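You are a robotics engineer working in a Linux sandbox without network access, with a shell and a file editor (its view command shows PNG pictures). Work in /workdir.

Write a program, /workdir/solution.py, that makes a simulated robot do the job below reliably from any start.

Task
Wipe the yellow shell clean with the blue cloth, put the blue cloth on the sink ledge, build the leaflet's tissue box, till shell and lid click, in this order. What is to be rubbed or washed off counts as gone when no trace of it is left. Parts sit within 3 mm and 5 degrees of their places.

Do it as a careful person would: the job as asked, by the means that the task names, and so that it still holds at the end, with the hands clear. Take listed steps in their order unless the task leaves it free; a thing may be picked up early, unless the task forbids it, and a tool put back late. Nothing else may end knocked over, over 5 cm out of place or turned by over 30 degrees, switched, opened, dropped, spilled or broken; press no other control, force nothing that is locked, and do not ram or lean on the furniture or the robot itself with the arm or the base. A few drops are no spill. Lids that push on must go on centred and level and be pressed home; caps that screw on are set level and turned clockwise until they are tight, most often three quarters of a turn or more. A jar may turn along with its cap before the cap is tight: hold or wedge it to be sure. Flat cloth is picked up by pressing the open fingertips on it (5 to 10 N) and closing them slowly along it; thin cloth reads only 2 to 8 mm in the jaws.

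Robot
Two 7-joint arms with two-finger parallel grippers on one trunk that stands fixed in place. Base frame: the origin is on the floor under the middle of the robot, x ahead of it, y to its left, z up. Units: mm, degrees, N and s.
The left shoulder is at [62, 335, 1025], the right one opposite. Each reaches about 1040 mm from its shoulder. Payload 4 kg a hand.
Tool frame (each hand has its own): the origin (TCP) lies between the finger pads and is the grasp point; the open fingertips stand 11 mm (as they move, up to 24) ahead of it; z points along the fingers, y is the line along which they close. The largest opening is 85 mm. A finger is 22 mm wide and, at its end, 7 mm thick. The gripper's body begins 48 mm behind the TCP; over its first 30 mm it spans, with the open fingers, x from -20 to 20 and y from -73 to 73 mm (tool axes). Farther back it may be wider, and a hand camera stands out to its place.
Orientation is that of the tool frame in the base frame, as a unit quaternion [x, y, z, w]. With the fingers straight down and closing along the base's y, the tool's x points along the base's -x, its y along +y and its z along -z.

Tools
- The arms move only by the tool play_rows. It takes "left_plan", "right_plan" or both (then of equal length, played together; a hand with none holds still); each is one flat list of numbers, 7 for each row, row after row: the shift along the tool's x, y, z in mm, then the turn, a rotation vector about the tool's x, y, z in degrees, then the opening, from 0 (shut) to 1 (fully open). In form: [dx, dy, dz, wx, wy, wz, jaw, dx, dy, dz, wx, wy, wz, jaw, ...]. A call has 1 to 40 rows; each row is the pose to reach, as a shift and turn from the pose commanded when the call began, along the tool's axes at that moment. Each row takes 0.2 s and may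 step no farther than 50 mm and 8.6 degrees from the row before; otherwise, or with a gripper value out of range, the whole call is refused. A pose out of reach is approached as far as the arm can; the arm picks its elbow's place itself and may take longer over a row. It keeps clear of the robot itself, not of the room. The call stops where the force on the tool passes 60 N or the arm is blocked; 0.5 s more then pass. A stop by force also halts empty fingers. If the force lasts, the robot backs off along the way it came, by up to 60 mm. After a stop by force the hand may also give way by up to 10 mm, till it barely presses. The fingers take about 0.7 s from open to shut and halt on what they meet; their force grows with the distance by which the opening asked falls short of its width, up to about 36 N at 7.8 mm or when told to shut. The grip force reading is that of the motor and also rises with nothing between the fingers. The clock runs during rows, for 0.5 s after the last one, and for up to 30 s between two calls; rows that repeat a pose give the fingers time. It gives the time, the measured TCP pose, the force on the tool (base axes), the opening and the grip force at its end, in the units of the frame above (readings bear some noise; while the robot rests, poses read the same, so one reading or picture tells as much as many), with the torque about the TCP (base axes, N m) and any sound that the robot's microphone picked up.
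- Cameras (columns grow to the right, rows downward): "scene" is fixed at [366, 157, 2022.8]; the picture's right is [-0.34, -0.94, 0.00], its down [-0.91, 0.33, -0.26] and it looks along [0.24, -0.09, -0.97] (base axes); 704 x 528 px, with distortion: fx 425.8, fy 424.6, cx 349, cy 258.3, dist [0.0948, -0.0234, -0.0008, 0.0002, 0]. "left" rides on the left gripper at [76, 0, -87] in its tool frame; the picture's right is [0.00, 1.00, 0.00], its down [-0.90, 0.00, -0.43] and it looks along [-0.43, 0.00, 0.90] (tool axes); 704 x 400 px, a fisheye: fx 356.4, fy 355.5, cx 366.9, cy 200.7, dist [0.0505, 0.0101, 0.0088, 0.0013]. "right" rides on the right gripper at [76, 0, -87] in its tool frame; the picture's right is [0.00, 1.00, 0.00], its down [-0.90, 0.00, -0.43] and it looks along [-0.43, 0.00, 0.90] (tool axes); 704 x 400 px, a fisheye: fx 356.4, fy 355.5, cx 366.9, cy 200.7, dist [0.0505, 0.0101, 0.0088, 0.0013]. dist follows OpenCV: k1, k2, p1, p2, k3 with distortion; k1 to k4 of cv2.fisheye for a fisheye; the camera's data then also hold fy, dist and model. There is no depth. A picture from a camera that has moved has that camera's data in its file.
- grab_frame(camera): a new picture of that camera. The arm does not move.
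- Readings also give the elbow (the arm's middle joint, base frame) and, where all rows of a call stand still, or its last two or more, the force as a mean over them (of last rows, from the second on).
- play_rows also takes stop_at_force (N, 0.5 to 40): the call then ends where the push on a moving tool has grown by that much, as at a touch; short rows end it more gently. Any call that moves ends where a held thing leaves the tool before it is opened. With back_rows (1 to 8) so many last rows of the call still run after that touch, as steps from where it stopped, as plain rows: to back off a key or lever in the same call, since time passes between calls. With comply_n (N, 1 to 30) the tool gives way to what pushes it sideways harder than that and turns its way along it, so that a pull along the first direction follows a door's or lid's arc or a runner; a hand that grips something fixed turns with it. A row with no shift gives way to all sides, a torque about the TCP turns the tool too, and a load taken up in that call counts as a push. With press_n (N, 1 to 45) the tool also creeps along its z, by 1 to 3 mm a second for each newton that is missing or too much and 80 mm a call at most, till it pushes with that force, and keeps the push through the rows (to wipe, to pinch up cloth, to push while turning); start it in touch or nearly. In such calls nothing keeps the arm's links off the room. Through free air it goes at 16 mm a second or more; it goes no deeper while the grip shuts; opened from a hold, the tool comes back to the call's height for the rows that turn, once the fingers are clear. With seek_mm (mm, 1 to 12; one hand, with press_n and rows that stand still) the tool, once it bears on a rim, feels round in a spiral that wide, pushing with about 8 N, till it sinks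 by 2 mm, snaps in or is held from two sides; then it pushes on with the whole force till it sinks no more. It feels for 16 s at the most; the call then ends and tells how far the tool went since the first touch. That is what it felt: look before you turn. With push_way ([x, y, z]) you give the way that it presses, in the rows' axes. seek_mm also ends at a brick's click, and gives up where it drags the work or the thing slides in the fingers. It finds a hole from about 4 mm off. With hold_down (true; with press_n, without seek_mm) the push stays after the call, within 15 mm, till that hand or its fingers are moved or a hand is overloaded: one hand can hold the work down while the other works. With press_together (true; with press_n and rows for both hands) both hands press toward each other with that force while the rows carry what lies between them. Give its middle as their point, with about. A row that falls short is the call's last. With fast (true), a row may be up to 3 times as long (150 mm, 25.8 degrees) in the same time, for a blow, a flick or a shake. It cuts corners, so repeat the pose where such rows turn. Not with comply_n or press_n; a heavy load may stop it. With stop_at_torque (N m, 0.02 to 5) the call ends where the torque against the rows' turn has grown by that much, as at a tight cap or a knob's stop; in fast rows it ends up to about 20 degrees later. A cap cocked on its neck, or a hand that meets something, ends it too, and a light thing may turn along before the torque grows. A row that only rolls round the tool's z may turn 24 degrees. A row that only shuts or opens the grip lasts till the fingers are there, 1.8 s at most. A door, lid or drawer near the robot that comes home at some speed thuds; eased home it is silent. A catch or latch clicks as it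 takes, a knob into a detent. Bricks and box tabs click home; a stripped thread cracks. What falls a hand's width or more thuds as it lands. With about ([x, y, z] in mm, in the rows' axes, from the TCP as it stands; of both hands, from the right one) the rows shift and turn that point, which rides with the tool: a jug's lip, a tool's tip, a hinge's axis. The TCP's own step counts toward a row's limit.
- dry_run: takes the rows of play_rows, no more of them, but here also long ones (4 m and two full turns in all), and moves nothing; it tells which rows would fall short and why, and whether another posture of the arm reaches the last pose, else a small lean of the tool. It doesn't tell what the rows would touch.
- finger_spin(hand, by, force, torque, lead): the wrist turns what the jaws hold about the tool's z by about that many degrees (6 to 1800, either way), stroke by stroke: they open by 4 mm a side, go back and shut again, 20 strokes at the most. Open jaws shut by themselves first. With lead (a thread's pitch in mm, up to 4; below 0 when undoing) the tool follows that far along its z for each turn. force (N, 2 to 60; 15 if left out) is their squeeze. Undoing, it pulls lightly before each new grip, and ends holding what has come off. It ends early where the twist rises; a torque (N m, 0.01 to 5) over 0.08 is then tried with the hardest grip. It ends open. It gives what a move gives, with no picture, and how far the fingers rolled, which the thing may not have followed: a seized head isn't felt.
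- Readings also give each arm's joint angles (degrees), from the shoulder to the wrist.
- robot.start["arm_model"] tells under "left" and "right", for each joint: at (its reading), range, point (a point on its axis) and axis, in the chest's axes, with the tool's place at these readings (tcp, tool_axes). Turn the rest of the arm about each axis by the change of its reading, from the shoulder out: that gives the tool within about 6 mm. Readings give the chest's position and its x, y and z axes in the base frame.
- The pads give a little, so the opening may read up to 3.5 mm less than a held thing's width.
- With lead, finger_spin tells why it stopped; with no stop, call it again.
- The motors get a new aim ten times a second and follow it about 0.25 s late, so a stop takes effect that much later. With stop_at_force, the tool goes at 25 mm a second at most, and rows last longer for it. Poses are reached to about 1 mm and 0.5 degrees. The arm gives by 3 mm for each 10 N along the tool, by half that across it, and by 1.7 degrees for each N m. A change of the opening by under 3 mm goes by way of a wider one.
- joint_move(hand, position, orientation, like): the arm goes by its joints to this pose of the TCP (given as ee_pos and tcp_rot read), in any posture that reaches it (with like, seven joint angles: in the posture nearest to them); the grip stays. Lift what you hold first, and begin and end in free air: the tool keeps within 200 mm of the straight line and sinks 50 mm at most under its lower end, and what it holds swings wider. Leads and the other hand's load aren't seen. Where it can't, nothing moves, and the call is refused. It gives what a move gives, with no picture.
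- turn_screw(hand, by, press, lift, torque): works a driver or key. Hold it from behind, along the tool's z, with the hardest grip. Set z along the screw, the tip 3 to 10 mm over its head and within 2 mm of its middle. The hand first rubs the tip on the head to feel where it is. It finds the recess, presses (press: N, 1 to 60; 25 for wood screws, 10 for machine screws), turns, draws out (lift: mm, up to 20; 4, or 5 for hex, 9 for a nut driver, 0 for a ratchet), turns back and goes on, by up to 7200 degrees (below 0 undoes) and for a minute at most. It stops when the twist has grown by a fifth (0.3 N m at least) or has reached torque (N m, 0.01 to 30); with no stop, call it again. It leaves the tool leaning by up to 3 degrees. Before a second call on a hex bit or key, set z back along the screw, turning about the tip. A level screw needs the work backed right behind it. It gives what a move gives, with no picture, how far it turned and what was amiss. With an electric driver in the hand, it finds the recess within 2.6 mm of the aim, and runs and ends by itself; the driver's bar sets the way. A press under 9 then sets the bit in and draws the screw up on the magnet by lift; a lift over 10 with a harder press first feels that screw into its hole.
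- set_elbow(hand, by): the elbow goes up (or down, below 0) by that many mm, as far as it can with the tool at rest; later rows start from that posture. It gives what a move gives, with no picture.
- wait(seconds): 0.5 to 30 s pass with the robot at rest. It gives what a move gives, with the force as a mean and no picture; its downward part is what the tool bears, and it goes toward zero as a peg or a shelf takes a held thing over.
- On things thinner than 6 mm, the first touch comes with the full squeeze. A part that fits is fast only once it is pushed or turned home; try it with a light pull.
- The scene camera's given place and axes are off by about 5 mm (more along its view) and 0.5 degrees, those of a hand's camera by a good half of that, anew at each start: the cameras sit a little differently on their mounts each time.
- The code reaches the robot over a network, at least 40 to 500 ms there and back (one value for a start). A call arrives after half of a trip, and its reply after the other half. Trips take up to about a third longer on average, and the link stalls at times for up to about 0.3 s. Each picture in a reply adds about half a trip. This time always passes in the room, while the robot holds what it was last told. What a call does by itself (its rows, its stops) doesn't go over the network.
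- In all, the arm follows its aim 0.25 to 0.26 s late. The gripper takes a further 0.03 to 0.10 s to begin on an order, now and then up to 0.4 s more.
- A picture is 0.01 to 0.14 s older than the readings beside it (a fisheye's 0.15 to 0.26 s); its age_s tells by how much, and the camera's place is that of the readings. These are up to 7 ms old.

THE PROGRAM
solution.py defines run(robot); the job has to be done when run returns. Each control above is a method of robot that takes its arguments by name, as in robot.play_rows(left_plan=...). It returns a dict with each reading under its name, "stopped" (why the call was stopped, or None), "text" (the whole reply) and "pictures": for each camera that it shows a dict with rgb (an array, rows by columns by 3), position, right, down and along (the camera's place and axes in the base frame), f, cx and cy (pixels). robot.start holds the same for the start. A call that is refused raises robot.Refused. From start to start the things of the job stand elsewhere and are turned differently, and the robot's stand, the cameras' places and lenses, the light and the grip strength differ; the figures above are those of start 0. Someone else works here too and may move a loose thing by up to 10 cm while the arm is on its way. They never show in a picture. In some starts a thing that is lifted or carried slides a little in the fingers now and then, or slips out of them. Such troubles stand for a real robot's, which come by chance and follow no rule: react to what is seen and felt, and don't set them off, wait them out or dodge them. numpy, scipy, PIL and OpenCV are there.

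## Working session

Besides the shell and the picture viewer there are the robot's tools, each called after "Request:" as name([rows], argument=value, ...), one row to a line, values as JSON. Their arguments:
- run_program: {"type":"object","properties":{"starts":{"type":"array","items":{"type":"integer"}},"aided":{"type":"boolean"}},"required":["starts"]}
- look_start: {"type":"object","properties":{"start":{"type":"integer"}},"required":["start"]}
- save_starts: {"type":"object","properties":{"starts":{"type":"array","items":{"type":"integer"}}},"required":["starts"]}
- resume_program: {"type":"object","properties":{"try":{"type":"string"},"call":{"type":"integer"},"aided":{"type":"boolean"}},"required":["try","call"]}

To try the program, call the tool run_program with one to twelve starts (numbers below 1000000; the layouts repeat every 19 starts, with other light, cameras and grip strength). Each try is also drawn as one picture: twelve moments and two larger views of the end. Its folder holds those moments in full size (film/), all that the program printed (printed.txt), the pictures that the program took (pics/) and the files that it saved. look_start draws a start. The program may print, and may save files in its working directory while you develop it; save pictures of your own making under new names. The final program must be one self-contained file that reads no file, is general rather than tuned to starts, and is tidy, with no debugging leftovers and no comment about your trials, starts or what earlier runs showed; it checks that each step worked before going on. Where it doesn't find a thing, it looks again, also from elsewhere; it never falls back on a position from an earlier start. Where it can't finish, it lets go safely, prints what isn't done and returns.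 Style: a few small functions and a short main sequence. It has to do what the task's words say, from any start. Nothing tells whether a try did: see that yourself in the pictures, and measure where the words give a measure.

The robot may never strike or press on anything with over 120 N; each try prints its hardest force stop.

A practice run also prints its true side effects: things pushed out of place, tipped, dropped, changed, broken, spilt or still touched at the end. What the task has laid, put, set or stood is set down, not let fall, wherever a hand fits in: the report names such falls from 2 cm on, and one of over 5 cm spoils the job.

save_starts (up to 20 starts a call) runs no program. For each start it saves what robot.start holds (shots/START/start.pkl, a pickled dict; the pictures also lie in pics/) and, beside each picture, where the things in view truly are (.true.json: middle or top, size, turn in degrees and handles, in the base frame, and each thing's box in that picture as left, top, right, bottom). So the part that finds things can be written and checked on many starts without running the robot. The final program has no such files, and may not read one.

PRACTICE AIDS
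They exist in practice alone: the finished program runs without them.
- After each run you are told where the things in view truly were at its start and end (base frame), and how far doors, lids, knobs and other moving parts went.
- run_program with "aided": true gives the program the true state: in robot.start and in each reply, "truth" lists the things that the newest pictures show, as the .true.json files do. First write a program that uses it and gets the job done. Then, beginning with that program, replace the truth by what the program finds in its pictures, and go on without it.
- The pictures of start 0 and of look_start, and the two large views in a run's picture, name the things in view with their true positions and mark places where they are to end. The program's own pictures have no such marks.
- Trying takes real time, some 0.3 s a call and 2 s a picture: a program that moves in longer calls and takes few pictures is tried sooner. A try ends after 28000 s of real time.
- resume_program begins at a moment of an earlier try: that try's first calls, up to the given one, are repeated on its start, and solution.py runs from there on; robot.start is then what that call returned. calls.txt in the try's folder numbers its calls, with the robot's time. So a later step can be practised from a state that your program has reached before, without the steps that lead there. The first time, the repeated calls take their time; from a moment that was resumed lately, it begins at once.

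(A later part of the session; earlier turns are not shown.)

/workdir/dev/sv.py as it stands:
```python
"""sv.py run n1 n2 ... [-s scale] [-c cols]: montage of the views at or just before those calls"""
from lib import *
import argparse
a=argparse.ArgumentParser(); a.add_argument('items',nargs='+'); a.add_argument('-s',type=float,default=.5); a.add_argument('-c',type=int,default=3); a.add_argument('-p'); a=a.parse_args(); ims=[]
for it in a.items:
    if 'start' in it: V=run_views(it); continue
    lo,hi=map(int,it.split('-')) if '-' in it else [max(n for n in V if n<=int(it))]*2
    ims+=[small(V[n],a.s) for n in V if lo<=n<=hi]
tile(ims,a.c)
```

Request:
run_program(starts=[1,7,9,12,16,11], aided=true)

```text
start 1: the program ran to its end; ended at 298 s after 155 calls; force stops 0; side effects: none; picture: runs/027_start1/film.png
truly, at the start (base frame, mm): blue cloth middle [494.0, -553.0, 856.0], its own corners [[445.0, -440.0, 851.0], [447.0, -458.0, 860.0], [461.0, -443.0, 857.0], [459.0, -448.0, 855.0]], 27% lying open; yellow shell middle [528.0, -256.0, 889.0], turned -101.0 degrees; sink ledge top [487.0, -585.0, 850.0], turned -90.0 degrees; green box base middle [733.0, -303.0, 859.0], turned -91.0 degrees; slim tissue pack middle [711.0, 59.0, 876.0], turned -118.0 degrees; steel press frame middle [510.0, 340.0, 880.0], turned -90.0 degrees; green divider middle [565.0, 213.0, 894.0], turned -90.0 degrees; toothpick pot middle [641.0, -300.0, 897.0], turned -60.0 degrees; quilted lid middle [608.0, 340.0, 879.0], turned -90.0 degrees
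truly, at the end (base frame, mm): blue cloth middle [494.0, -553.0, 856.0], its own corners [[445.0, -440.0, 851.0], [447.0, -458.0, 860.0], [461.0, -443.0, 857.0], [459.0, -448.0, 855.0]], 27% lying open; yellow shell middle [528.0, -256.0, 889.0], turned -101.0 degrees; sink ledge top [487.0, -585.0, 850.0], turned -90.0 degrees; green box base middle [539.0, 26.0, 859.0], turned 75.0 degrees; slim tissue pack middle [533.0, 3.0, 882.0], turned 75.0 degrees; steel press frame middle [511.0, 340.0, 880.0], turned -90.0 degrees; green divider middle [565.0, 213.0, 894.0], turned -90.0 degrees; toothpick pot middle [641.0, -300.0, 897.0], turned -60.0 degrees; quilted lid middle [608.0, 340.0, 879.0], turned -90.0 degrees; pine parts board middle [610.0, 305.0, 861.0], turned -90.0 degrees
truly, parts that move: towel dispenser cover turns from 0 (shut) to 80 (open) degrees: 0 at the start, 0 to 0 on the way, 0 at the end
Stopped: row 28 steps farther than a row can; nothing moved. Not done: building the box.

start 7: the program ran to its end; ended at 863 s after 528 calls; force stops 0; side effects: none; picture: runs/027_start7/film.png
truly, at the start (base frame, mm): blue cloth middle [444.0, -403.0, 856.0], its own corners [[395.0, -290.0, 851.0], [397.0, -308.0, 860.0], [411.0, -293.0, 857.0], [409.0, -298.0, 855.0]], 27% lying open; yellow shell middle [552.0, -34.0, 889.0], turned 41.0 degrees; sink ledge top [437.0, -435.0, 850.0], turned -90.0 degrees; green box base middle [692.0, 187.0, 859.0], turned -80.0 degrees; slim tissue pack middle [493.0, 213.0, 876.0], turned 139.0 degrees; steel press frame middle [460.0, 490.0, 880.0], turned -90.0 degrees; green divider middle [515.0, 363.0, 894.0], turned -90.0 degrees; toothpick pot middle [698.0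, 5.0, 897.0], turned -110.0 degrees; quilted lid middle [558.0, 490.0, 879.0], turned -90.0 degrees; pine parts board middle [560.0, 455.0, 861.0], turned -90.0 degrees
truly, at the end (base frame, mm): blue cloth middle [444.0, -403.0, 856.0], its own corners [[395.0, -290.0, 851.0], [397.0, -308.0, 860.0], [411.0, -293.0, 857.0], [409.0, -298.0, 855.0]], 27% lying open; yellow shell middle [689.0, 175.0, 895.0], turned 104.0 degrees; sink ledge top [437.0, -435.0, 850.0], turned -90.0 degrees; green box base middle [689.0, 175.0, 859.0], turned 104.0 degrees; slim tissue pack middle [694.0, 152.0, 882.0], turned 104.0 degrees; steel press frame middle [695.0, 151.0, 916.0], turned -76.0 degrees; green divider middle [515.0, 363.0, 894.0], turned -90.0 degrees; toothpick pot middle [698.0, 5.0, 897.0], turned -110.0 degrees; quilted lid middle [695.0, 151.0, 936.0], turned 104.0 degrees; pine parts board middle [560.0, 455.0, 861.0], turned -90.0 degrees
truly, parts that move: towel dispenser cover turns from 0 (shut) to 80 (open) degrees: 0 at the start, 0 to 0 on the way, 0 at the end; soap pump slides from 0 (shut) to 14 (open) mm: -0 at the start, -0 to -0 on the way, -0 at the end; left top drawer slides from 0 (shut) to 400 (open) mm: 0 at the start, 0 to 0 on the way, 0 at the end
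tissue pack: it slipped out of the fingers; trying again
steel frame: it slipped out of the fingers; trying again
steel frame: it slipped out of the fingers; trying again
quilted lid: it slipped out of the fingers; trying again
quilted lid: it slipped out of the fingers; trying again

start 9: the program ran to its end; ended at 900 s after 544 calls; force stops 0; side effects: none; picture: runs/027_start9/film.png
truly, at the start (base frame, mm): blue cloth middle [394.0, -403.0, 856.0], its own corners [[345.0, -290.0, 851.0], [347.0, -308.0, 860.0], [361.0, -293.0, 857.0], [359.0, -298.0, 855.0]], 27% lying open; yellow shell middle [493.0, -109.0, 889.0], turned -75.0 degrees; sink ledge top [387.0, -435.0, 850.0], turned -90.0 degrees; green box base middle [511.0, 101.0, 859.0], turned -173.0 degrees; slim tissue pack middle [457.0, 253.0, 876.0], turned 76.0 degrees; steel press frame middle [410.0, 490.0, 880.0], turned -90.0 degrees; green divider middle [465.0, 363.0, 894.0], turned -90.0 degrees; toothpick pot middle [623.0, -159.0, 897.0], turned -17.0 degrees; quilted lid middle [508.0, 490.0, 879.0], turned -90.0 degrees
truly, at the end (base frame, mm): blue cloth middle [394.0, -403.0, 856.0], its own corners [[345.0, -290.0, 851.0], [347.0, -308.0, 860.0], [361.0, -293.0, 857.0], [359.0, -298.0, 855.0]], 27% lying open; yellow shell middle [493.0, -109.0, 889.0], turned -75.0 degrees; sink ledge top [387.0, -435.0, 850.0], turned -90.0 degrees; green box base middle [582.0, 67.0, 859.0], turned -44.0 degrees; slim tissue pack middle [566.0, 84.0, 882.0], turned -44.0 degrees; steel press frame middle [565.0, 207.0, 858.0], turned 145.0 degrees; green divider middle [465.0, 363.0, 894.0], turned -90.0 degrees; toothpick pot middle [623.0, -159.0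, 897.0], turned -17.0 degrees; quilted lid middle [508.0, 490.0, 879.0], turned -90.0 degrees; pine parts board middle [510.0, 455.0, 861.0], turned -90.0 degrees; sponge middle [705.0, 495.0, 866.0]; sink plug middle [660.0, 630.0, 873.0], turned -90.0 degrees
green base: it slipped out of the fingers; trying again
steel frame: it slipped out of the fingers; trying again
steel frame: it slipped out of the fingers; trying again
steel frame: it slipped out of the fingers; trying again
steel frame: it slipped out of the fingers; trying again
steel frame: it slipped out of the fingers; trying again
steel frame: it slipped out of the fingers; trying again
steel frame: it slipped out of the fingers; trying again
steel frame: it slipped out of the fingers; trying again
Stopped: the steel frame could not be handled. Not done: building the box.

start 12: the program ran to its end; ended at 635 s after 382 calls; force stops 0; side effects: none; picture: runs/027_start12/film.png
truly, at the start (base frame, mm): blue cloth middle [394.0, -403.0, 856.0], its own corners [[345.0, -290.0, 851.0], [347.0, -308.0, 860.0], [361.0, -293.0, 857.0], [359.0, -298.0, 855.0]], 27% lying open; yellow shell middle [512.0, -93.0, 889.0], turned 143.0 degrees; sink ledge top [387.0, -435.0, 850.0], turned -90.0 degrees; green box base middle [429.0, 189.0, 859.0], turned -85.0 degrees; slim tissue pack middle [616.0, 297.0, 881.0], turned 138.0 degrees; steel press frame middle [410.0, 490.0, 880.0], turned -90.0 degrees; green divider middle [465.0, 363.0, 894.0], turned -90.0 degrees; toothpick pot middle [539.0, 129.0, 897.0], turned -17.0 degrees; quilted lid middle [508.0, 490.0, 879.0], turned -90.0 degrees; pine parts board middle [510.0, 455.0, 861.0], turned -90.0 degrees
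truly, at the end (base frame, mm): blue cloth middle [394.0, -403.0, 856.0], its own corners [[345.0, -290.0, 851.0], [347.0, -308.0, 860.0], [361.0, -293.0, 857.0], [359.0, -298.0, 855.0]], 27% lying open; yellow shell middle [413.0, 143.0, 895.0], turned 90.0 degrees; sink ledge top [387.0, -435.0, 850.0], turned -90.0 degrees; green box base middle [413.0, 143.0, 859.0], turned 90.0 degrees; slim tissue pack middle [414.0, 121.0, 882.0], turned 90.0 degrees; steel press frame middle [414.0, 120.0, 916.0], turned 90.0 degrees; green divider middle [465.0, 363.0, 894.0], turned -90.0 degrees; toothpick pot middle [539.0, 129.0, 897.0], turned -17.0 degrees; quilted lid middle [413.0, 118.0, 935.0], turned 90.0 degrees; pine parts board middle [510.0, 455.0, 861.0], turned -90.0 degrees; sponge middle [705.0, 495.0, 866.0]; sink plug middle [660.0, 630.0, 873.0], turned -90.0 degrees
truly, parts that move: towel dispenser cover turns from 0 (shut) to 80 (open) degrees: 0 at the start, 0 to 0 on the way, 0 at the end; soap pump slides from 0 (shut) to 14 (open) mm: -0 at the start, -0 to -0 on the way, -0 at the end; left top drawer slides from 0 (shut) to 400 (open) mm: 0 at the start, 0 to 0 on the way, 0 at the end
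steel frame: it slipped out of the fingers; trying again
quilted lid: it slipped out of the fingers; trying again

start 16: the program ran to its end; ended at 836 s after 410 calls; force stops 0; side effects: none; picture: runs/027_start16/film.png
truly, at the start (base frame, mm): blue cloth middle [444.0, -353.0, 856.0], its own corners [[395.0, -240.0, 851.0], [397.0, -258.0, 860.0], [411.0, -243.0, 857.0], [409.0, -248.0, 855.0]], 27% lying open; yellow shell middle [566.0, -107.0, 889.0], turned 85.0 degrees; sink ledge top [437.0, -385.0, 850.0], turned -90.0 degrees; green box base middle [617.0, 170.0, 859.0], turned 142.0 degrees; slim tissue pack middle [646.0, 536.0, 884.0], turned -85.0 degrees; steel press frame middle [447.0, 518.0, 880.0], turned -85.0 degrees; green divider middle [513.0, 397.0, 894.0], turned -85.0 degrees; toothpick pot middle [435.0, 104.0, 897.0], turned -118.0 degrees; quilted lid middle [544.0, 527.0, 879.0], turned -85.0 degrees; pine parts board middle [549.0, 492.0, 861.0], turned -85.0 degrees
truly, at the end (base frame, mm): blue cloth middle [444.0, -353.0, 856.0], its own corners [[395.0, -240.0, 851.0], [397.0, -258.0, 860.0], [411.0, -243.0, 857.0], [409.0, -248.0, 855.0]], 27% lying open; yellow shell middle [617.0, 171.0, 895.0], turned 142.0 degrees; sink ledge top [437.0, -385.0, 850.0], turned -90.0 degrees; green box base middle [617.0, 171.0, 859.0], turned 142.0 degrees; slim tissue pack middle [636.0, 156.0, 882.0], turned 142.0 degrees; steel press frame middle [636.0, 155.0, 916.0], turned -38.0 degrees; green divider middle [513.0, 397.0, 894.0], turned -85.0 degrees; toothpick pot middle [435.0, 104.0, 897.0], turned -118.0 degrees; quilted lid middle [637.0, 155.0, 935.0], turned 142.0 degrees; pine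 parts board middle [549.0, 492.0, 861.0], turned -85.0 degrees
truly, parts that move: towel dispenser cover turns from 0 (shut) to 80 (open) degrees: 0 at the start, 0 to 0 on the way, 0 at the end; soap pump slides from 0 (shut) to 14 (open) mm: -0 at the start, -0 to -0 on the way, -0 at the end
steel frame: it slipped out of the fingers; trying again
steel frame: it slipped out of the fingers; trying again
quilted lid: it slipped out of the fingers; trying again
quilted lid: it slipped out of the fingers; trying again

start 11: the program ran to its end; ended at 2520 s after 1812 calls; force stops 0; side effects: none; picture: runs/027_start11/film.png
truly, at the start (base frame, mm): blue cloth middle [394.0, -403.0, 856.0], its own corners [[345.0, -290.0, 851.0], [347.0, -308.0, 860.0], [361.0, -293.0, 857.0], [359.0, -298.0, 855.0]], 27% lying open; yellow shell middle [445.0, -183.0, 889.0], turned 74.0 degrees; sink ledge top [387.0, -435.0, 850.0], turned -90.0 degrees; green box base middle [563.0, 34.0, 859.0], turned -4.0 degrees; slim tissue pack middle [609.0, 217.0, 876.0], turned -48.0 degrees; steel press frame middle [410.0, 490.0, 880.0], turned -90.0 degrees; green divider middle [465.0, 363.0, 894.0], turned -90.0 degrees; toothpick pot middle [566.0, -182.0, 897.0], turned 179.0 degrees; quilted lid middle [508.0, 490.0, 879.0], turned -90.0 degrees; pine parts board middle [510.0, 455.0, 861.0], turned -90.0 degrees
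truly, at the end (base frame, mm): 
truly, parts that move: towel dispenser cover turns from 0 (shut) to 80 (open) degrees: 0 at the start, 0 to 0 on the way, 0 at the end; soap pump slides from 0 (shut) to 14 (open) mm: -0 at the start, -0 to -0 on the way, -0 at the end
steel frame: it slipped out of the fingers; trying again
yellow shell: it slipped out of the fingers; trying again
quilted lid: it slipped out of the fingers; trying again
quilted lid: it would not go in; trying again
quilted lid: it would not go in; trying again
quilted lid: it would not go in; trying again
quilted lid: it would not go in; trying again
quilted lid: it would not go in; trying again
quilted lid: it would not go in; trying again
quilted lid: it would not go in; trying again
Stopped: the quilted lid could not be handled. Not done: building the box.
```

```bash
cd /workdir; cat > lf.sh <<'E'
#!/bin/bash
# lf.sh RUN pattern [n]: filtered log from pattern
sed -n "/$2/,\$p" runs/$1/log.txt | grep -v "= inspect\|find \|let_go\|mend_box\|  bring\|= press" | cut -c1-${4:-140} | head -${3:-60}
E
chmod +x lf.sh; tail -12 runs/027_start1/log.txt | cut -c1-150; ./lf.sh 027_start9 "fit_in frame" 70
```

```text
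 245.7 #121  fit_in frame 0
 252.2 #127    = inspect L err [-0.   0.4  0. ] yaw 0.3 tilt 0.0/0 ag 0.95
 263.9 #133    = locate frame err [0.4 0.4 1. ] yaw -0.2 tilt 0.0/0 ag [0.93, 0.82]
 280.0 #144    = grasp L w 55.9 lean 0
 281.7 #145  let_go
 284.7 #148    = check_hold err [0.1 0.1 1.6] yaw -0.1 tilt 0.7/0 ag 0.78
 291.4 #150    = feel touch (510,340,890|90) short 13.1 F [-0.4 -0.4  0.8]
 298.4 #154  END pack true off seat [-0.5 -0.2  0. ] yaw 0 tilt 0
 298.4 #154  END frame true off seat [319.4 108.3 -36. ] yaw 15 tilt 0
 298.4 #154  END shell true off seat [-275.2  -62.4   -6. ] yaw 4 tilt 0
 298.4 #154  END lid true off seat [346.2  14.6 -56. ] yaw 15 tilt 0
 298.4 #154  wall 329.743989944458 cpu 32.079954565
 310.5 #166  fit_in frame 0
 329.1 #178    = locate frame err [-0.4 -0.3  0.7] yaw 0.3 tilt 0.0/0 ag [0.9, 0.8]
 351.7 #194    = grasp L w 55.9 lean 0
 357.7 #196   DROP frame at 81 (537,160,993|-19)
 359.3 #197      ~MOVED pack [568.0, 85.0, 882.0] -> [562.0, 79.0, 882.0] yaw -45.0 -43.0 tilt 0 tcp [ 536.  161. 1013.]
 359.3 #197      ~SLID frame [ 13.1 -53.8 145.2] tilt 180 tcp (536,161,1013|-20) w 85.2
 361.4 #199   LANDED [565.0, 207.0, 858.0] tilt 180 true off seat [-87.7  85.6 -58.5] yaw 10 tilt 180
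 361.4 #199   !! Setback insert it slipped out of the fingers w [85.2, 85.2]
 364.4 #202   = seated False ag 0.8 true off seat [-87.7  85.6 -58.5] yaw 10 tilt 180
 370.4 #208    = spot frame 1 err [ 0.6  0.7 13.6] yaw -0.2 tilt 0.0/180 ag [0.87]
 370.4 #208  fit_in frame 1
 378.8 #214     = seated False ag 0.95 true off seat [ 0.7 -7.1  0. ] yaw 2 tilt 0
 385.9 #220      = spot pack 1 err [-0.   0.6  0.7] yaw -0.2 tilt 0.0/0 ag [0.94]
 385.9 #220    fit_in pack 1
 404.4 #232      = locate pack err [-0.3 -0.   0.7] yaw -0.1 tilt 0.0/0 ag [0.94, 0.92]
 428.1 #248      = grasp L w 57.4 lean 0
 432.7 #252      = check_hold err [0.2 0.4 0.8] yaw -0.2 tilt 0.2/0 ag 0.88
 443.0 #257      = feel touch (566,84,894|-44) short 3.9 F [ 1.  -0.6  1.8]
 443.0 #257      = insert true off seat [-0.   1.1  0. ] yaw 0 tilt 0
 452.6 #266      = seated True ag 0.93 true off seat [-0.   1.1  0. ] yaw 0 tilt 0
 452.6 #266   stage frame (566,83,908|-44) 
 463.1 #272      = locate frame err [ 0.3  0.5 15.6] yaw -0.3 tilt 0.0/180 ag [0.86, 0.83]
 480.9 #285      = grasp L w 0.0 lean 0
 482.5 #286        ~SLID frame [-1.1  0.  28.4] tilt 180 tcp (520,240,921|55) w 0.0
 482.5 #286     !! Setback bring it slipped out of the fingers w [0.0, 85.2]
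 486.7 #289   = seated False ag 0.83 true off seat [-86.2  88.9 -58.5] yaw 9 tilt 180
 497.5 #296    = spot shell 1 err [-0.1 -0.5  0. ] yaw 0.1 tilt 0.0/0 ag [0.87]
 508.4 #302    = spot pot 1 err [-0.3 -1.2  0.9] yaw 0.0 tilt 0.0/0 ag [0.47]
 526.3 #309    = spot frame 1 err [ 0.6  0.7 15.1] yaw -0.5 tilt 0.0/180 ag [0.86]
 526.3 #309  fit_in frame 2
 535.6 #315     = seated True ag 0.91 true off seat [-0.   1.1  0. ] yaw 0 tilt 0
 535.6 #315   stage frame (566,83,908|-44) 
 546.5 #321      = locate frame err [ 0.2  0.7 15. ] yaw -0.4 tilt 0.0/180 ag [0.8, 0.82]
 561.4 #332      = grasp L w 0.0 lean 0
 563.0 #333        ~SLID frame [-1.5  0.4 30.2] tilt 180 tcp (520,240,922|55) w 0.0
 563.0 #333     !! Setback bring it slipped out of the fingers w [0.0, 85.2]
 567.4 #336   = seated False ag 0.82 true off seat [-86.2  88.9 -58.5] yaw 9 tilt 180
 574.7 #342    = spot frame 1 err [-0.2  0.8 13.6] yaw -0.3 tilt 0.0/180 ag [0.78]
 574.7 #342  fit_in frame 3
 584.3 #348     = seated True ag 0.97 true off seat [-0.   1.1  0. ] yaw 0 tilt 0
 584.3 #348   stage frame (566,84,908|-44) 
 595.3 #354      = locate frame err [ 0.1  0.5 15.4] yaw -0.1 tilt 0.0/180 ag [0.82, 0.83]
 602.0 #359      = grasp L w 0.0 lean 0
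 603.6 #360        ~SLID frame [-0.1 -0.  29.2] tilt 180 tcp (520,238,923|55) w 0.0
 603.6 #360     !! Setback bring it slipped out of the fingers w [0.0, 85.2]
 607.6 #363   = seated False ag 0.83 true off seat [-86.2  88.9 -58.5] yaw 9 tilt 180
 617.4 #370    = spot shell 1 err [-0.1 -0.9 -0.4] yaw -0.0 tilt 0.0/0 ag [0.88]
 627.9 #376    = spot pot 1 err [-0.7 -0.5  0.4] yaw 0.0 tilt 0.0/0 ag [0.47]
 646.3 #383    = spot frame 1 err [-0.   0.3 15.6] yaw -0.6 tilt 0.0/180 ag [0.86]
 646.3 #383  fit_in frame 4
 656.0 #389     = seated True ag 0.9 true off seat [-0.   1.1  0. ] yaw 0 tilt 0
 656.0 #389   stage frame (566,83,908|-44) 
 666.5 #395      = locate frame err [ 0.4  0.5 15.5] yaw -0.2 tilt 0.0/180 ag [0.9, 0.88]
 678.6 #404      = grasp L w 0.0 lean 1
 680.2 #405        ~SLID frame [ 1.7 -2.2 29.3] tilt 180 tcp (520,236,921|55) w 0.0
 680.2 #405     !! Setback bring it slipped out of the fingers w [0.0, 85.2]
 684.5 #408   = seated False ag 0.88 true off seat [-86.2  88.9 -58.5] yaw 9 tilt 180
 691.7 #414    = spot frame 1 err [ 0.4  0.5 14.5] yaw -0.3 tilt 0.0/180 ag [0.84]
 691.7 #414  fit_in frame 5
 700.5 #420     = seated True ag 0.96 true off seat [-0.   1.1  0. ] yaw 0 tilt 0
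 700.5 #420   stage frame (566,83,908|-44) 
 710.9 #426      = locate frame err [ 0.1  0.6 15.7] yaw -0.2 tilt 0.0/180 ag [0.86, 0.85]
 731.3 #441      = grasp L w 0.0 lean 0
 732.9 #442        ~SLID frame [ 1.7  0.8 28.4] tilt 180 tcp (518,238,922|55) w 0.0
 732.9 #442     !! Setback bring it slipped out of the fingers w [0.0, 85.2]
 736.9 #445   = seated False ag 0.85 true off seat [-86.2  88.9 -58.5] yaw 9 tilt 180
 746.7 #452    = spot shell 1 err [-0.4 -0.3  0.3] yaw -0.1 tilt 0.0/0 ag [0.88]
 755.6 #458    = spot pot 1 err [-0.5 -1.   0.8] yaw 0.0 tilt 0.0/0 ag [0.46]
 773.4 #465    = spot frame 1 err [-0.1  1.  11.7] yaw -0.3 tilt 0.0/180 ag [0.73]
 773.4 #465  fit_in frame 6
```

```bash
cd /workdir; ./lf.sh 027_start11 "fit_in frame" 90
```

```text
 195.7 #105  fit_in frame 0
 213.2 #117    = locate frame err [-0.1  0.1  0.2] yaw 0.4 tilt 0.0/0 ag [0.91, 0.83]
 232.5 #131    = grasp L w 56.2 lean 0
 238.4 #133      ~SLID frame [  -5.7 -115.7  125.2] tilt 0 tcp (517,112,992|13) w 0.0
 238.4 #133      ~ heard: thud
 238.4 #133      ~stop stopped in row 18 (left hand): the held thing left the tool; the commanded pose is now the measured one
 238.4 #133   !! Setback insert it slipped out of the fingers w [0.0, 84.9]
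 242.3 #136   = seated False ag 0.83 true off seat [-67.8 184.1 -58. ] yaw 40 tilt 0
 248.4 #142    = spot frame 1 err [-0.  -0.4 -1. ] yaw 0.1 tilt 0.0/0 ag [0.88]
 248.4 #142  fit_in frame 1
 256.7 #148     = seated True ag 0.95 true off seat [ 0.3 -0.6  0. ] yaw 0 tilt 0
 273.2 #160    = locate frame err [-0.9 -0.1  0.5] yaw 0.3 tilt 0.0/0 ag [0.81, 0.72]
 288.2 #171    = grasp L w 56.0 lean 0
 294.1 #175    = check_hold err [-0.3  0.2  2.4] yaw -0.2 tilt 0.1/0 ag 0.79
 305.9 #183    = feel touch (541,36,928|-4) short 4.8 F [0.3 0.3 0.6]
 305.9 #183    = insert true off seat [ 1.3 -0.5  0. ] yaw 0 tilt 0
 319.2 #195    = seated True ag 0.82 true off seat [ 1.3 -0.5  0. ] yaw 0 tilt 0
 319.2 #195  fit_in shell 0
 341.7 #208    = locate shell err [-0.3 -0.6  0.2] yaw -0.4 tilt 0.0/0 ag [0.85, 0.85]
 364.4 #224    = grasp R w 71.9 lean 0
 368.8 #226      ~SLID shell [-79.9  49.1 127.3] tilt 0 tcp (510,-64,1032|31) w 0.1
 368.8 #226      ~ heard: thud
 368.8 #226      ~stop stopped in row 12 (right hand): the held thing left the tool; the commanded pose is now the measured one
 368.8 #226   !! Setback insert it slipped out of the fingers w [85.1, 0.1]
 372.2 #229   = seated False ag 0.85 true off seat [ -85.1 -187.4   -6. ] yaw 69 tilt 0
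 378.7 #235    = spot shell 1 err [-0.2  0.   0.1] yaw -0.4 tilt 0.0/0 ag [0.85]
 378.7 #235  fit_in shell 1
 386.9 #241     = seated True ag 0.84 true off seat [ 1.3 -0.5  0. ] yaw 0 tilt 0
 401.9 #253    = locate shell err [-0.9 -0.3  0.6] yaw -0.4 tilt 0.0/0 ag [0.84, 0.85]
 417.8 #264    = grasp R w 72.2 lean 1
 422.7 #266      ~SLID shell [-0.2 -0.6  7.1] tilt 2 tcp (563,35,1031|-4) w 72.2
 424.1 #268    = check_hold err [-1.2 -0.3  0.8] yaw 0.3 tilt 1.7/2 ag 0.89
 435.5 #274      ~ heard: snap
 435.5 #274    = feel touch (561,34,919|-4) short 3.6 F [ 0.2  1.1 -0.7]
 435.5 #274    = insert true off seat [0. 0. 0.] yaw 0 tilt 0
 438.8 #277    = seated True ag 0.89 true off seat [0. 0. 0.] yaw 0 tilt 0
 438.8 #277  fit_in lid 0
 462.0 #290    = locate lid err [-0.   0.1  0.8] yaw 0.2 tilt 0.0/0 ag [0.92, 0.82]
 476.7 #301    = grasp L w 72.0 lean 0
 480.6 #303      ~MOVED divider [465.0, 363.0, 894.0] -> [462.0, 361.0, 894.0] yaw -90.0 -90.0 tilt 4 tcp [ 517.  357. 1000.]
 480.6 #303      ~SLID lid [ 25.4  63.9 119.4] tilt 180 tcp (517,357,1000|63) w 0.0
 480.6 #303      ~stop stopped in row 9 (left hand): the held thing left the tool; the commanded pose is now the measured one
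 480.6 #303   !! Setback insert it slipped out of the fingers w [0.0, 84.9]
 484.2 #306   = seated False ag 0.82 true off seat [ 25.8 317.8 -70. ] yaw 53 tilt 180
 491.2 #312    = spot lid 1 err [-0.9 -0.3 -4.9] yaw 0.3 tilt 0.0/180 ag [0.9]
 491.2 #312  fit_in lid 1
 491.2 #312   stage lid (538,35,928|-3) 
 502.5 #318      = locate lid err [-0.5  0.2 -4.9] yaw 0.4 tilt 0.0/180 ag [0.93, 0.96]
 523.4 #332      = grasp L w 23.7 lean 0
 529.9 #334        ~SLID lid [0.6 0.7 2.3] tilt 180 tcp (426,-89,1006|0) w 23.7
 531.2 #336      = check_hold err [-0.5 -0.2 -5.3] yaw -0.2 tilt 0.5/180 ag 0.91
 538.9 #338      = feel touch (426,-87,877|0) short 6.9 F [-0.3  0.4 -0.5]
 560.2 #353    = locate lid err [ 0.   0.4 -5.1] yaw 0.3 tilt 0.0/180 ag [0.95, 0.9]
 572.0 #362    = grasp L w 72.0 lean 0
 577.8 #366    = check_hold err [-0.3 -0.1 -5.3] yaw 0.7 tilt 0.2/179 ag 0.87
 582.3 #369    = feel touch (539,34,952|-3) short 4.2 F [-0.1  0.3 -0.4]
 597.2 #382    = check_hold err [-0.3 -0.2 -5.1] yaw 0.7 tilt 0.8/179 ag 0.89
 608.2 #390    = feel touch (540,35,952|-4) short 4.5 F [0.9 1.  1.7]
 622.4 #402    = check_hold err [-0.   0.3 -5.5] yaw 0.6 tilt 0.7/179 ag 0.89
 623.5 #403      ~SLID lid [-0.4  0.2  3.1] tilt 179 tcp (538,35,962|-4) w 72.0
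 624.6 #404      ~SLID lid [ 0.6 -2.2  6.3] tilt 176 tcp (538,35,962|-4) w 68.2
 624.6 #404    = feel touch (538,35,962|-4) short 14.9 F [ 0.  -0.7  0.2]
 626.9 #407    = check_hold err [ 0.3  0.7 -5.7] yaw 0.4 tilt 0.3/175 ag 0.67
 637.6 #415    = feel touch (538,35,963|-4) short 6.3 F [0.6 0.5 0. ]
 651.7 #427    = check_hold err [-0.3  0.7 -5.7] yaw 0.6 tilt 0.3/175 ag 0.63
 654.3 #429    = feel touch (538,33,964|-3) short 6.6 F [ 0.  -0.3 -0.2]
 669.0 #442    = check_hold err [ 0.2  0.9 -5.2] yaw 0.6 tilt 0.3/175 ag 0.65
 674.4 #446    = feel touch (539,35,964|-3) short 6.8 F [-0.2 -0.3  0.3]
 688.4 #458    = check_hold err [-0.3  1.  -5.4] yaw 0.5 tilt 0.2/175 ag 0.65
 697.8 #465    = feel touch (535,33,964|-3) short 6.6 F [ 0.9 -0.2  0.6]
 712.6 #478    = check_hold err [-0.   0.9 -5.7] yaw 0.1 tilt 0.2/175 ag 0.66
 723.2 #486    = feel touch (537,37,964|-3) short 6.6 F [-0.9 -0.9  1.2]
 737.2 #498    = check_hold err [-0.5  1.4 -5.1] yaw 0.5 tilt 0.2/175 ag 0.64
 748.2 #506    = feel touch (539,32,965|-3) short 6.8 F [-0.1 -0.1  1.1]
 762.2 #518    = check_hold err [-0.1  1.5 -6. ] yaw -0.1 tilt 0.4/174 ag 0.67
 762.2 #518   !! Setback insert it would not go in w [66.6, 84.9]
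 764.0 #519      ~SLID lid [ 14.  -36.6  49.3] tilt 180 tcp (516,1,1010|-3) w 0.0
 764.0 #519      ~stop stopped in row 5 (left hand): the held thing left the tool; the commanded pose is now the measured one
 767.6 #522   = seated False ag 0.67 true off seat [-5.3  3.9  6. ] yaw 0 tilt 180
 779.1 #529    = spot pot 1 err [-0.3  1.7  1.2] yaw 0.0 tilt 0.0/0 ag [0.28]
 793.8 #535    = spot lid 1 err [-0.4  0.  -5.6] yaw -0.6 tilt 0.0/180 ag [0.94]
 793.8 #535  fit_in lid 2
 793.8 #535    stage lid (538,35,928|-3)
 810.0 #542       = locate lid err [-0.5  0.4 -4.9] yaw -0.0 tilt 0.0/180 ag [0.94, 0.91]
 822.7 #552       = grasp L w 23.7 lean 0
 827.8 #556       = check_hold err [-0.5  0.4 -5.4] yaw 0.5 tilt 0.5/180 ag 0.89
 835.3 #558       = feel touch (448,-90,874|-15) short 8.4 F [0.  0.4 0.9]
 856.7 #573    = locate lid err [ 0.1  0.2 -5.1] yaw 0.2 tilt 0.0/180 ag [0.95, 0.92]
 868.6 #582    = grasp L w 71.9 lean 0
 874.3 #586    = check_hold err [-0.   0.2 -5.4] yaw 0.3 tilt 0.5/179 ag 0.9
```

```bash
cd /workdir; for n in 7 12 16; do echo == $n; ./lf.sh 027_start$n "fit_in frame" 200 | grep -v "= spot\|check_hold\|feel touch\|~stop\|seated\|= insert" | cut -c1-120; done; grep wall runs/027*/log.txt
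```

```text
== 7
 303.8 #165  fit_in frame 0
 321.6 #177    = locate frame err [ 0.1 -0.   0.8] yaw 0.0 tilt 0.0/0 ag [0.93, 0.8]
 330.4 #183    = grasp L w 55.9 lean 0
 337.1 #185   DROP frame at 80 (648,218,993|-43)
 338.5 #186      ~MOVED pack [694.0, 151.0, 882.0] -> [698.0, 153.0, 882.0] yaw 105.0 102.0 tilt 0 tcp [ 648.  219. 1013
 338.5 #186      ~SLID frame [-57.   39.9 135.3] tilt 17 tcp (648,219,1013|-43) w 85.2
 340.6 #188   LANDED [580.0, 230.0, 868.0] tilt 10 true off seat [103.8  91.2 -48.5] yaw 26 tilt 10
 340.6 #188   !! Setback insert it slipped out of the fingers w [85.2, 85.2]
 350.6 #197  fit_in frame 1
 368.2 #209    fit_in pack 1
 387.5 #221      = locate pack err [-0.5 -0.2  0.3] yaw 0.0 tilt 0.0/0 ag [0.93, 0.86]
 410.8 #237      = grasp L w 56.7 lean 0
 441.1 #259   stage frame (694,151,908|104) 
 451.7 #265      = locate frame err [ 0.1 -1.2  0.3] yaw -0.2 tilt 8.9/10 ag [0.9, 0.87]
 460.6 #271      = grasp L w 2.8 lean 9
 497.1 #292    = locate frame err [-0.3 -0.3  1. ] yaw 0.1 tilt 0.0/0 ag [0.85, 0.74]
 516.0 #305    = grasp L w 56.1 lean 0
 519.9 #307      ~SLID frame [ -6.1   2.  126.4] tilt 0 tcp (520,109,996|22) w 0.0
 519.9 #307      ~ heard: thud
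 519.9 #307   !! Setback insert it slipped out of the fingers w [0.0, 85.2]
 564.3 #330  fit_in frame 2
 590.5 #348    = locate frame err [-0.2 -0.   0.9] yaw 0.2 tilt 0.0/0 ag [0.85, 0.57]
 613.4 #364    = grasp L w 56.0 lean 0
 647.7 #389  fit_in shell 0
 663.9 #401    = locate shell err [ 0.3 -0.   0.2] yaw -0.5 tilt 0.0/0 ag [0.87, 0.77]
 687.7 #417    = grasp L w 72.1 lean 0
 706.1 #427      ~ heard: snap
 709.6 #430  fit_in lid 0
 726.0 #442    = locate lid err [-0.   0.1  0.8] yaw -0.1 tilt 0.0/0 ag [0.87, 0.85]
 739.9 #452    = grasp L w 72.2 lean 0
 744.1 #454      ~SLID lid [ 15.7 -22.1 110. ] tilt 12 tcp (589,411,999|51) w 7.0
 744.1 #454   !! Setback insert it slipped out of the fingers w [7.0, 85.2]
 754.9 #463  fit_in lid 1
 754.9 #463   stage lid (694,150,928|104) 
 766.3 #469      = locate lid err [-0.2 -1.2  1.8] yaw 0.4 tilt 13.1/13 ag [0.91, 0.91]
 778.4 #477      = grasp L w 24.2 lean 13
 780.0 #478        ~SLID lid [ 0.9 -1.1  6.6] tilt 22 tcp (563,445,928|62) w 24.7
 792.9 #483        ~SLID lid [-0.2  0.3 -2.6] tilt 5 tcp (505,38,888|45) w 24.7
 816.1 #498    = locate lid err [-0.5 -0.1  1. ] yaw -0.1 tilt 0.0/0 ag [0.88, 0.89]
 838.7 #514    = grasp L w 72.2 lean 0
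 855.1 #524      ~MOVED shell [689.0, 174.0, 895.0] -> [693.0, 175.0, 898.0] yaw 104.0 104.0 tilt 5 tcp [692. 149. 971.]
 855.1 #524      ~MOVED base [689.0, 174.0, 859.0] -> [689.0, 175.0, 862.0] yaw 104.0 104.0 tilt 5 tcp [692. 149. 971.]
 855.1 #524      ~MOVED pack [694.0, 152.0, 882.0] -> [696.0, 152.0, 885.0] yaw 104.0 104.0 tilt 5 tcp [692. 149. 971.]
 855.1 #524      ~MOVED frame [694.0, 150.0, 916.0] -> [700.0, 152.0, 919.0] yaw -76.0 -76.0 tilt 5 tcp [692. 149. 971.]
 855.1 #524      ~SLID lid [ -1.4 -10.9  15.5] tilt 5 tcp (692,149,971|-76) w 0.1
 855.1 #524      ~ heard: snap
 855.1 #524   !! Setback insert it slipped out of the fingers w [0.1, 85.2]
 856.7 #525      ~MOVED shell [693.0, 175.0, 898.0] -> [689.0, 175.0, 895.0] yaw 104.0 104.0 tilt 0 tcp [692. 149. 971.]
 856.7 #525      ~MOVED base [689.0, 175.0, 862.0] -> [689.0, 175.0, 859.0] yaw 104.0 104.0 tilt 0 tcp [692. 149. 971.]
 856.7 #525      ~MOVED pack [696.0, 152.0, 885.0] -> [694.0, 152.0, 882.0] yaw 104.0 104.0 tilt 0 tcp [692. 149. 971.]
 856.7 #525      ~MOVED frame [700.0, 152.0, 919.0] -> [695.0, 151.0, 916.0] yaw -76.0 -76.0 tilt 0 tcp [692. 149. 971.]
 863.1 #528  END pack true off seat [-0.2  0.7  0. ] yaw 0 tilt 0
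 863.1 #528  END frame true off seat [-1.4 -0.   0. ] yaw 0 tilt 0
 863.1 #528  END shell true off seat [0. 0. 0.] yaw 0 tilt 0
 863.1 #528  END lid true off seat [ 0.3 -0.   1. ] yaw 0 tilt 0
 863.1 #528  wall 1340.4048163890839 cpu 61.173365508
== 12
 246.7 #129  fit_in frame 0
 264.1 #141    = locate frame err [-0.1 -0.   0.5] yaw 0.2 tilt 0.0/0 ag [0.92, 0.81]
 272.5 #147    = grasp L w 56.0 lean 0
 279.1 #149   DROP frame at 91 (411,211,994|-46)
 281.1 #150      ~SLID frame [ -7.9 -47.8 134.9] tilt 25 tcp (411,211,1014|-46) w 85.3
 283.2 #152   LANDED [440.0, 249.0, 870.0] tilt 25 true off seat [129.3 -27.  -46.5] yaw 44 tilt 25
 283.2 #152   !! Setback insert it slipped out of the fingers w [85.3, 85.2]
 292.6 #161  fit_in frame 1
 302.2 #167   stage frame (413,119,908|90) 
 312.5 #173      = locate frame err [-0.2  3.6  2.3] yaw -0.1 tilt 24.0/25 ag [0.82, 0.85]
 332.3 #186      = grasp L w 2.8 lean 24
 368.8 #207    = locate frame err [0.5 0.  1.1] yaw 0.8 tilt 0.0/0 ag [0.63, 0.66]
 385.6 #219    = grasp L w 56.0 lean 0
 422.0 #245  fit_in shell 0
 439.9 #257    = locate shell err [-0.5  0.4 -0. ] yaw 0.1 tilt 0.0/0 ag [0.8, 0.77]
 462.1 #272    = grasp L w 72.1 lean 0
 477.6 #280      ~ heard: snap
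 481.1 #283  fit_in lid 0
 497.6 #295    = locate lid err [-0.1  0.2  0.6] yaw 0.1 tilt 0.0/0 ag [0.9, 0.88]
 516.9 #309    = grasp L w 72.1 lean 0
 524.9 #311   DROP lid at 13 (416,131,998|-84)
 526.7 #312      ~SLID lid [ 4.5 -7.9 71.6] tilt 12 tcp (417,131,1018|-84) w 85.1
 528.9 #314   LANDED [425.0, 127.0, 931.0] tilt 12 true off seat [  9. -12.  -4.] yaw 3 tilt 12
 528.9 #314   !! Setback insert it slipped out of the fingers w [85.1, 85.2]
 539.5 #323  fit_in lid 1
 539.5 #323    stage lid (413,118,928|90)
 549.7 #329       = locate lid err [-0.4 -1.6  0.5] yaw 0.7 tilt 10.7/12 ag [0.86, 0.85]
 566.0 #341       = grasp L w 24.0 lean 11
 603.4 #362    = locate lid err [-0.5 -0.2  0.6] yaw -0.0 tilt 0.0/0 ag [0.87, 0.87]
 610.3 #367    = grasp L w 72.0 lean 0
 627.4 #377      ~ heard: snap
 634.6 #382  END pack true off seat [ 1.3 -1.   0. ] yaw 0 tilt 0
 634.6 #382  END frame true off seat [ 0.3 -1.   0. ] yaw 0 tilt 0
 634.6 #382  END shell true off seat [0. 0. 0.] yaw 0 tilt 0
 634.6 #382  END lid true off seat [0. 0. 0.] yaw 0 tilt 0
 634.6 #382  wall 816.5170295238495 cpu 43.82477516
== 16
 231.1 #99  fit_in frame 0
 254.2 #111    = locate frame err [-1.  -0.6  0.6] yaw 0.2 tilt 0.0/0 ag [0.92, 0.82]
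 267.5 #118    = grasp L w 56.0 lean 0
 275.5 #120   DROP frame at 8 (633,162,993|-35)
 277.5 #121      ~SLID frame [ 1.  -1.5 87.3] tilt 0 tcp (632,163,1013|-36) w 85.3
 279.9 #123   LANDED [633.0, 165.0, 916.0] tilt 0 true off seat [ 7.6 -5.9  0. ] yaw 3 tilt 0
 279.9 #123   !! Setback insert it slipped out of the fingers w [85.3, 85.2]
 301.7 #138  fit_in frame 1
 301.7 #138    stage frame (636,156,908|142)
 315.1 #144       = locate frame err [ 0.3 -0.5  1.1] yaw 0.3 tilt 0.0/0 ag [0.81, 0.84]
 343.7 #160       = grasp L w 2.7 lean 0
 349.0 #162         ~SLID frame [ 87.  -23.9 126.1] tilt 0 tcp (500,-25,1005|15) w 0.3
 349.0 #162         ~ heard: thud
 349.0 #162      !! Setback bring it slipped out of the fingers w [0.3, 85.2]
 406.0 #186  fit_in frame 2
 447.4 #205    = locate frame err [-0.5 -0.1  0.3] yaw 0.5 tilt 0.0/0 ag [0.86, 0.8]
 458.8 #210    = grasp L w 56.0 lean 0
 501.5 #234  fit_in shell 0
 522.7 #246    = locate shell err [-0.4 -0.7  0.1] yaw 0.6 tilt 0.0/0 ag [0.88, 0.88]
 549.0 #260    = grasp L w 72.2 lean 0
 576.6 #273      ~ heard: snap
 581.1 #276  fit_in lid 0
 601.6 #288    = locate lid err [-0.4  0.   0.8] yaw 0.1 tilt 0.0/0 ag [0.84, 0.84]
 619.5 #298    = grasp L w 72.1 lean 0
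 626.0 #300      ~SLID lid [  -2.1 -132.7  113.7] tilt 176 tcp (613,246,1001|-5) w 2.3
 626.0 #300   !! Setback insert it slipped out of the fingers w [2.3, 85.2]
 638.8 #309  fit_in lid 1
 638.8 #309   stage lid (637,155,928|142) 
 652.3 #315      = locate lid err [-0.1 -0.4 -4.7] yaw -0.0 tilt 0.0/180 ag [0.95, 0.91]
 664.5 #321      = grasp L w 24.0 lean 0
 708.5 #342    = locate lid err [-0.2 -0.4 -4.9] yaw 0.1 tilt 0.0/180 ag [0.77, 0.94]
 726.3 #352    = grasp L w 72.2 lean 0
 732.2 #354      ~SLID lid [ 32.  127.9 129.7] tilt 0 tcp (616,126,1000|-19) w 0.0
 732.2 #354   !! Setback insert it slipped out of the fingers w [0.0, 85.2]
 760.3 #369  fit_in lid 2
 783.4 #381    = locate lid err [-0.4 -0.5  0.8] yaw 0.5 tilt 0.0/0 ag [0.91, 0.87]
 804.9 #393    = grasp L w 72.0 lean 0
 825.4 #404      ~ heard: snap
 835.7 #410  END pack true off seat [-0.9  0.1  0. ] yaw 0 tilt 0
 835.7 #410  END frame true off seat [-1.5  0.9  0. ] yaw 0 tilt 0
 835.7 #410  END shell true off seat [-0.  0.  0.] yaw 0 tilt 0
 835.7 #410  END lid true off seat [-0.6  0.3  0. ] yaw 0 tilt 0
 835.7 #410  wall 1203.4838955402374 cpu 62.258364071
runs/027_start1/log.txt: 298.4 #154  wall 329.743989944458 cpu 32.079954565
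runs/027_start11/log.txt:2519.6 #1812  wall 4544.821540117264 cpu 105.295857188
runs/027_start12/log.txt: 634.6 #382  wall 816.5170295238495 cpu 43.82477516
runs/027_start16/log.txt: 835.7 #410  wall 1203.4838955402374 cpu 62.258364071
runs/027_start7/log.txt: 863.1 #528  wall 1340.4048163890839 cpu 61.173365508
runs/027_start9/log.txt: 900.2 #544  wall 1342.0199618339539 cpu 96.650583956
```

```bash
cd /workdir; cat runs/024_start105/printed.txt; grep -n -i "snap\|pop\|click" runs/024_start105/calls.txt | head; tail -5 runs/024_start105/calls.txt | cut -c1-200; sed -n '/fit_in lid/,$p' runs/025_start105/log.txt | cut -c1-150 | head -50; sed -n '/#514/,/#525/p' runs/027_start7/log.txt | head -5;  sed -n 514,528p runs/027_start7/calls.txt | cut -c1-200
```

```text
green base: it is not where it was; trying again
quilted lid: it is not in its place; trying again
Stopped: the box is not to be made out. Not done: building the box.
516 968.4 s grab_frame
517 970.4 s play_rows
518 972.0 s wait
519 972.2 s grab_frame
520 979.3 s play_rows
 426.8 #217  fit_in lid
 440.3 #224    = inspect L err [-0.  -0.7  0. ] yaw 0.6 tilt 0.0/0 ag 0.92
 453.5 #230    = locate lid err [ 0.5 -0.   0.9] yaw 0.2 tilt 0.0/0 ag [0.9, 0.92]
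 460.9 #235    = grasp L w 72.0 lean 0
 468.7 #239    = check_hold err [-0.2 -0.   1.7] yaw -0.1 tilt 0.8/0 ag 0.82
 474.0 #242    = feel touch (621,-13,953|-2) short 5.2 F [ 0.6 -0.1  1.4]
 475.7 #243         .z 952.8 F [0.8 0.2 5.6] w 72.0 [[929.0, 944.0], [856.0, 934.0], [850.0, 868.0]]
 475.7 #243    = press 6 z 952.8 F [0.8 0.2 5.6]
 477.4 #244      ~ heard: snap
 477.4 #244         .z 952.0 F [ 1.2 -0.6  7.4] w 72.0 [[928.0, 942.0], [856.0, 934.0], [850.0, 868.0]]
 477.4 #244    = press 10 z 952.0 F [ 1.2 -0.6  7.4]
 478.3 #245         .z 952.0 F [ 0.6 -0.2  4.5] w 72.0 [[928.0, 942.0], [856.0, 934.0], [850.0, 868.0]]
 479.2 #246         .z 952.1 F [-0.3  1.7  3.9] w 72.0 [[928.0, 942.0], [856.0, 934.0], [850.0, 868.0]]
 480.2 #247         .z 952.1 F [0.1 1.4 1.9] w 72.0 [[928.0, 942.0], [856.0, 934.0], [850.0, 868.0]]
 480.2 #247    = insert true off seat [-0.   0.1  0. ] yaw 0 tilt 0
 481.3 #248         .z 950.8 F [-0.9 -0.2  0.4] w 85.1 [[928.0, 942.0], [856.0, 934.0], [850.0, 868.0]]
 482.6 #249         .z 982.2 F [-0.8  0.8 -0.1] w 85.1 [[928.0, 942.0], [856.0, 934.0], [850.0, 868.0]]
 483.5 #250         .z 982.2 F [ 0.1  0.2 -0.5] w 85.1 [[928.0, 942.0], [856.0, 934.0], [850.0, 868.0]]
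 484.8 #251         .z 982.2 F [-0.2  0.1  0.1] w 40.4 [[928.0, 942.0], [856.0, 934.0], [850.0, 868.0]]
 485.8 #252         .z 990.2 F [ 0.4 -0.6 -0.2] w 40.4 [[928.0, 942.0], [856.0, 934.0], [850.0, 868.0]]
 488.7 #253         .z 964.6 F [-0.1  0.4  0.9] w 40.4 [[928.0, 942.0], [856.0, 934.0], [850.0, 868.0]]
 488.7 #253    = feel touch (621,-13,965|-2) short 6.4 F [-0.1  0.4  0.9]
 490.4 #254         .z 964.5 F [-1.6  2.2 15. ] w 40.7 [[928.0, 942.0], [856.0, 934.0], [850.0, 868.0]]
 490.4 #254    = press 16 z 964.5 F [-1.6  2.2 15. ]
 491.7 #255         .z 991.0 F [0.1 0.6 0.1] w 40.4 [[928.0, 942.0], [856.0, 934.0], [850.0, 868.0]]
 493.2 #256         .z 991.9 F [-0.3  0.2 -0.5] w 84.5 [[928.0, 942.0], [856.0, 934.0], [850.0, 868.0]]
 493.2 #256    = press_on 0.2
 493.2 #256    = seated True ag 0.82 true off seat [-0.   0.1  0. ] yaw 0 tilt 0
 493.2 #256  PULL
 508.9 #267   = grasp L w 72.2 lean 0
 509.9 #268        .z 950.9 F [ 0.1 -0.7  1.3] w 72.2 [[928.0, 942.0], [856.0, 934.0], [850.0, 868.0]]
 510.8 #269        .z 951.4 F [-0.4  0.3 -1.8] w 72.2 [[929.0, 943.0], [856.0, 935.0], [850.0, 869.0]]
 511.7 #270     ~MOVED base [596.0, -11.0, 859.0] -> [596.0, -12.0, 862.0] yaw 178.0 179.0 tilt 0 tcp [621. -12. 954.]
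 511.7 #270        .z 953.5 F [ 0.3  0.4 -2.8] w 72.2 [[930.0, 945.0], [858.0, 937.0], [852.0, 871.0]]
 512.6 #271        .z 955.0 F [ 0.1  1.  -2.5] w 72.2 [[932.0, 946.0], [860.0, 938.0], [853.0, 872.0]]
 513.5 #272        .z 956.9 F [-0.3  0.  -1.6] w 72.2 [[934.0, 949.0], [862.0, 940.0], [856.0, 874.0]]
 514.5 #273        .z 958.8 F [ 0.4  0.8 -2.7] w 72.2 [[936.0, 950.0], [864.0, 942.0], [857.0, 876.0]]
 515.4 #274        .z 958.8 F [-0.3 -0.3 -2.2] w 72.2 [[935.0, 951.0], [863.0, 943.0], [857.0, 877.0]]
 515.4 #274  DROP 9
 516.5 #275     ~MOVED shell [596.0, -11.0, 903.0] -> [597.0, -12.0, 895.0] yaw 179.0 179.0 tilt 0 tcp [621. -12. 960.]
 516.5 #275     ~MOVED base [595.0, -11.0, 867.0] -> [597.0, -12.0, 859.0] yaw 179.0 179.0 tilt 0 tcp [621. -12. 960.]
 516.5 #275        .z 960.0 F [ 0.2  0.2 -0.1] w 85.1 [[928.0, 942.0], [856.0, 934.0], [850.0, 868.0]]
 518.0 #276        .z 988.8 F [-0.1 -0.8 -0.1] w 85.1 [[928.0, 942.0], [856.0, 934.0], [850.0, 868.0]]
 519.5 #277        .z 988.5 F [ 0.3  0.4 -0.5] w 85.1 [[928.0, 942.0], [856.0, 934.0], [850.0, 868.0]]
 519.5 #278  PRESS
 521.1 #279        .z 988.5 F [ 0.3 -0.3 -0.3] w 40.4 [[928.0, 942.0], [856.0, 934.0], [850.0, 868.0]]
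 522.0 #280        .z 979.1 F [-0.2 -0.6  0.5] w 40.4 [[928.0, 942.0], [856.0, 934.0], [850.0, 868.0]]
 524.4 #281        .z 964.7 F [-0.1  1.1  1.1] w 40.4 [[928.0, 942.0], [856.0, 934.0], [850.0, 868.0]]
 524.4 #281   = feel touch (621,-12,965|-1) short 6.4 F [-0.1  1.1  1.1]
 524.4 #281  nominal 964.31875
 838.7 #514    = grasp L w 72.2 lean 0
 846.6 #518    = check_hold err [0.2 0.  0.8] yaw 0.1 tilt 0.5/0 ag 0.74
 855.1 #524      ~MOVED shell [689.0, 174.0, 895.0] -> [693.0, 175.0, 898.0] yaw 104.0 104.0 tilt 5 tcp [692. 149. 971.]
 855.1 #524      ~MOVED base [689.0, 174.0, 859.0] -> [689.0, 175.0, 862.0] yaw 104.0 104.0 tilt 5 tcp [692. 149. 971.]
 855.1 #524      ~MOVED pack [694.0, 152.0, 882.0] -> [696.0, 152.0, 885.0] yaw 104.0 104.0 tilt 5 tcp [692. 149. 971.]
514 838.7 s play_rows
515 840.4 s play_rows
516 845.2 s play_rows
517 846.6 s wait
518 846.7 s grab_frame
519 847.9 s play_rows
520 849.3 s play_rows
521 850.8 s play_rows
522 852.2 s play_rows
523 853.6 s play_rows
524 855.1 s play_rows
525 856.7 s play_rows
526 857.9 s play_rows
527 859.4 s play_rows
528 863.1 s play_rows
```

```bash
cd /workdir/dev; python3 sv.py 027_start11 309 315 318 027_start9 205 269 272 -s 1 -c 2
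```

```text
(no output)
```

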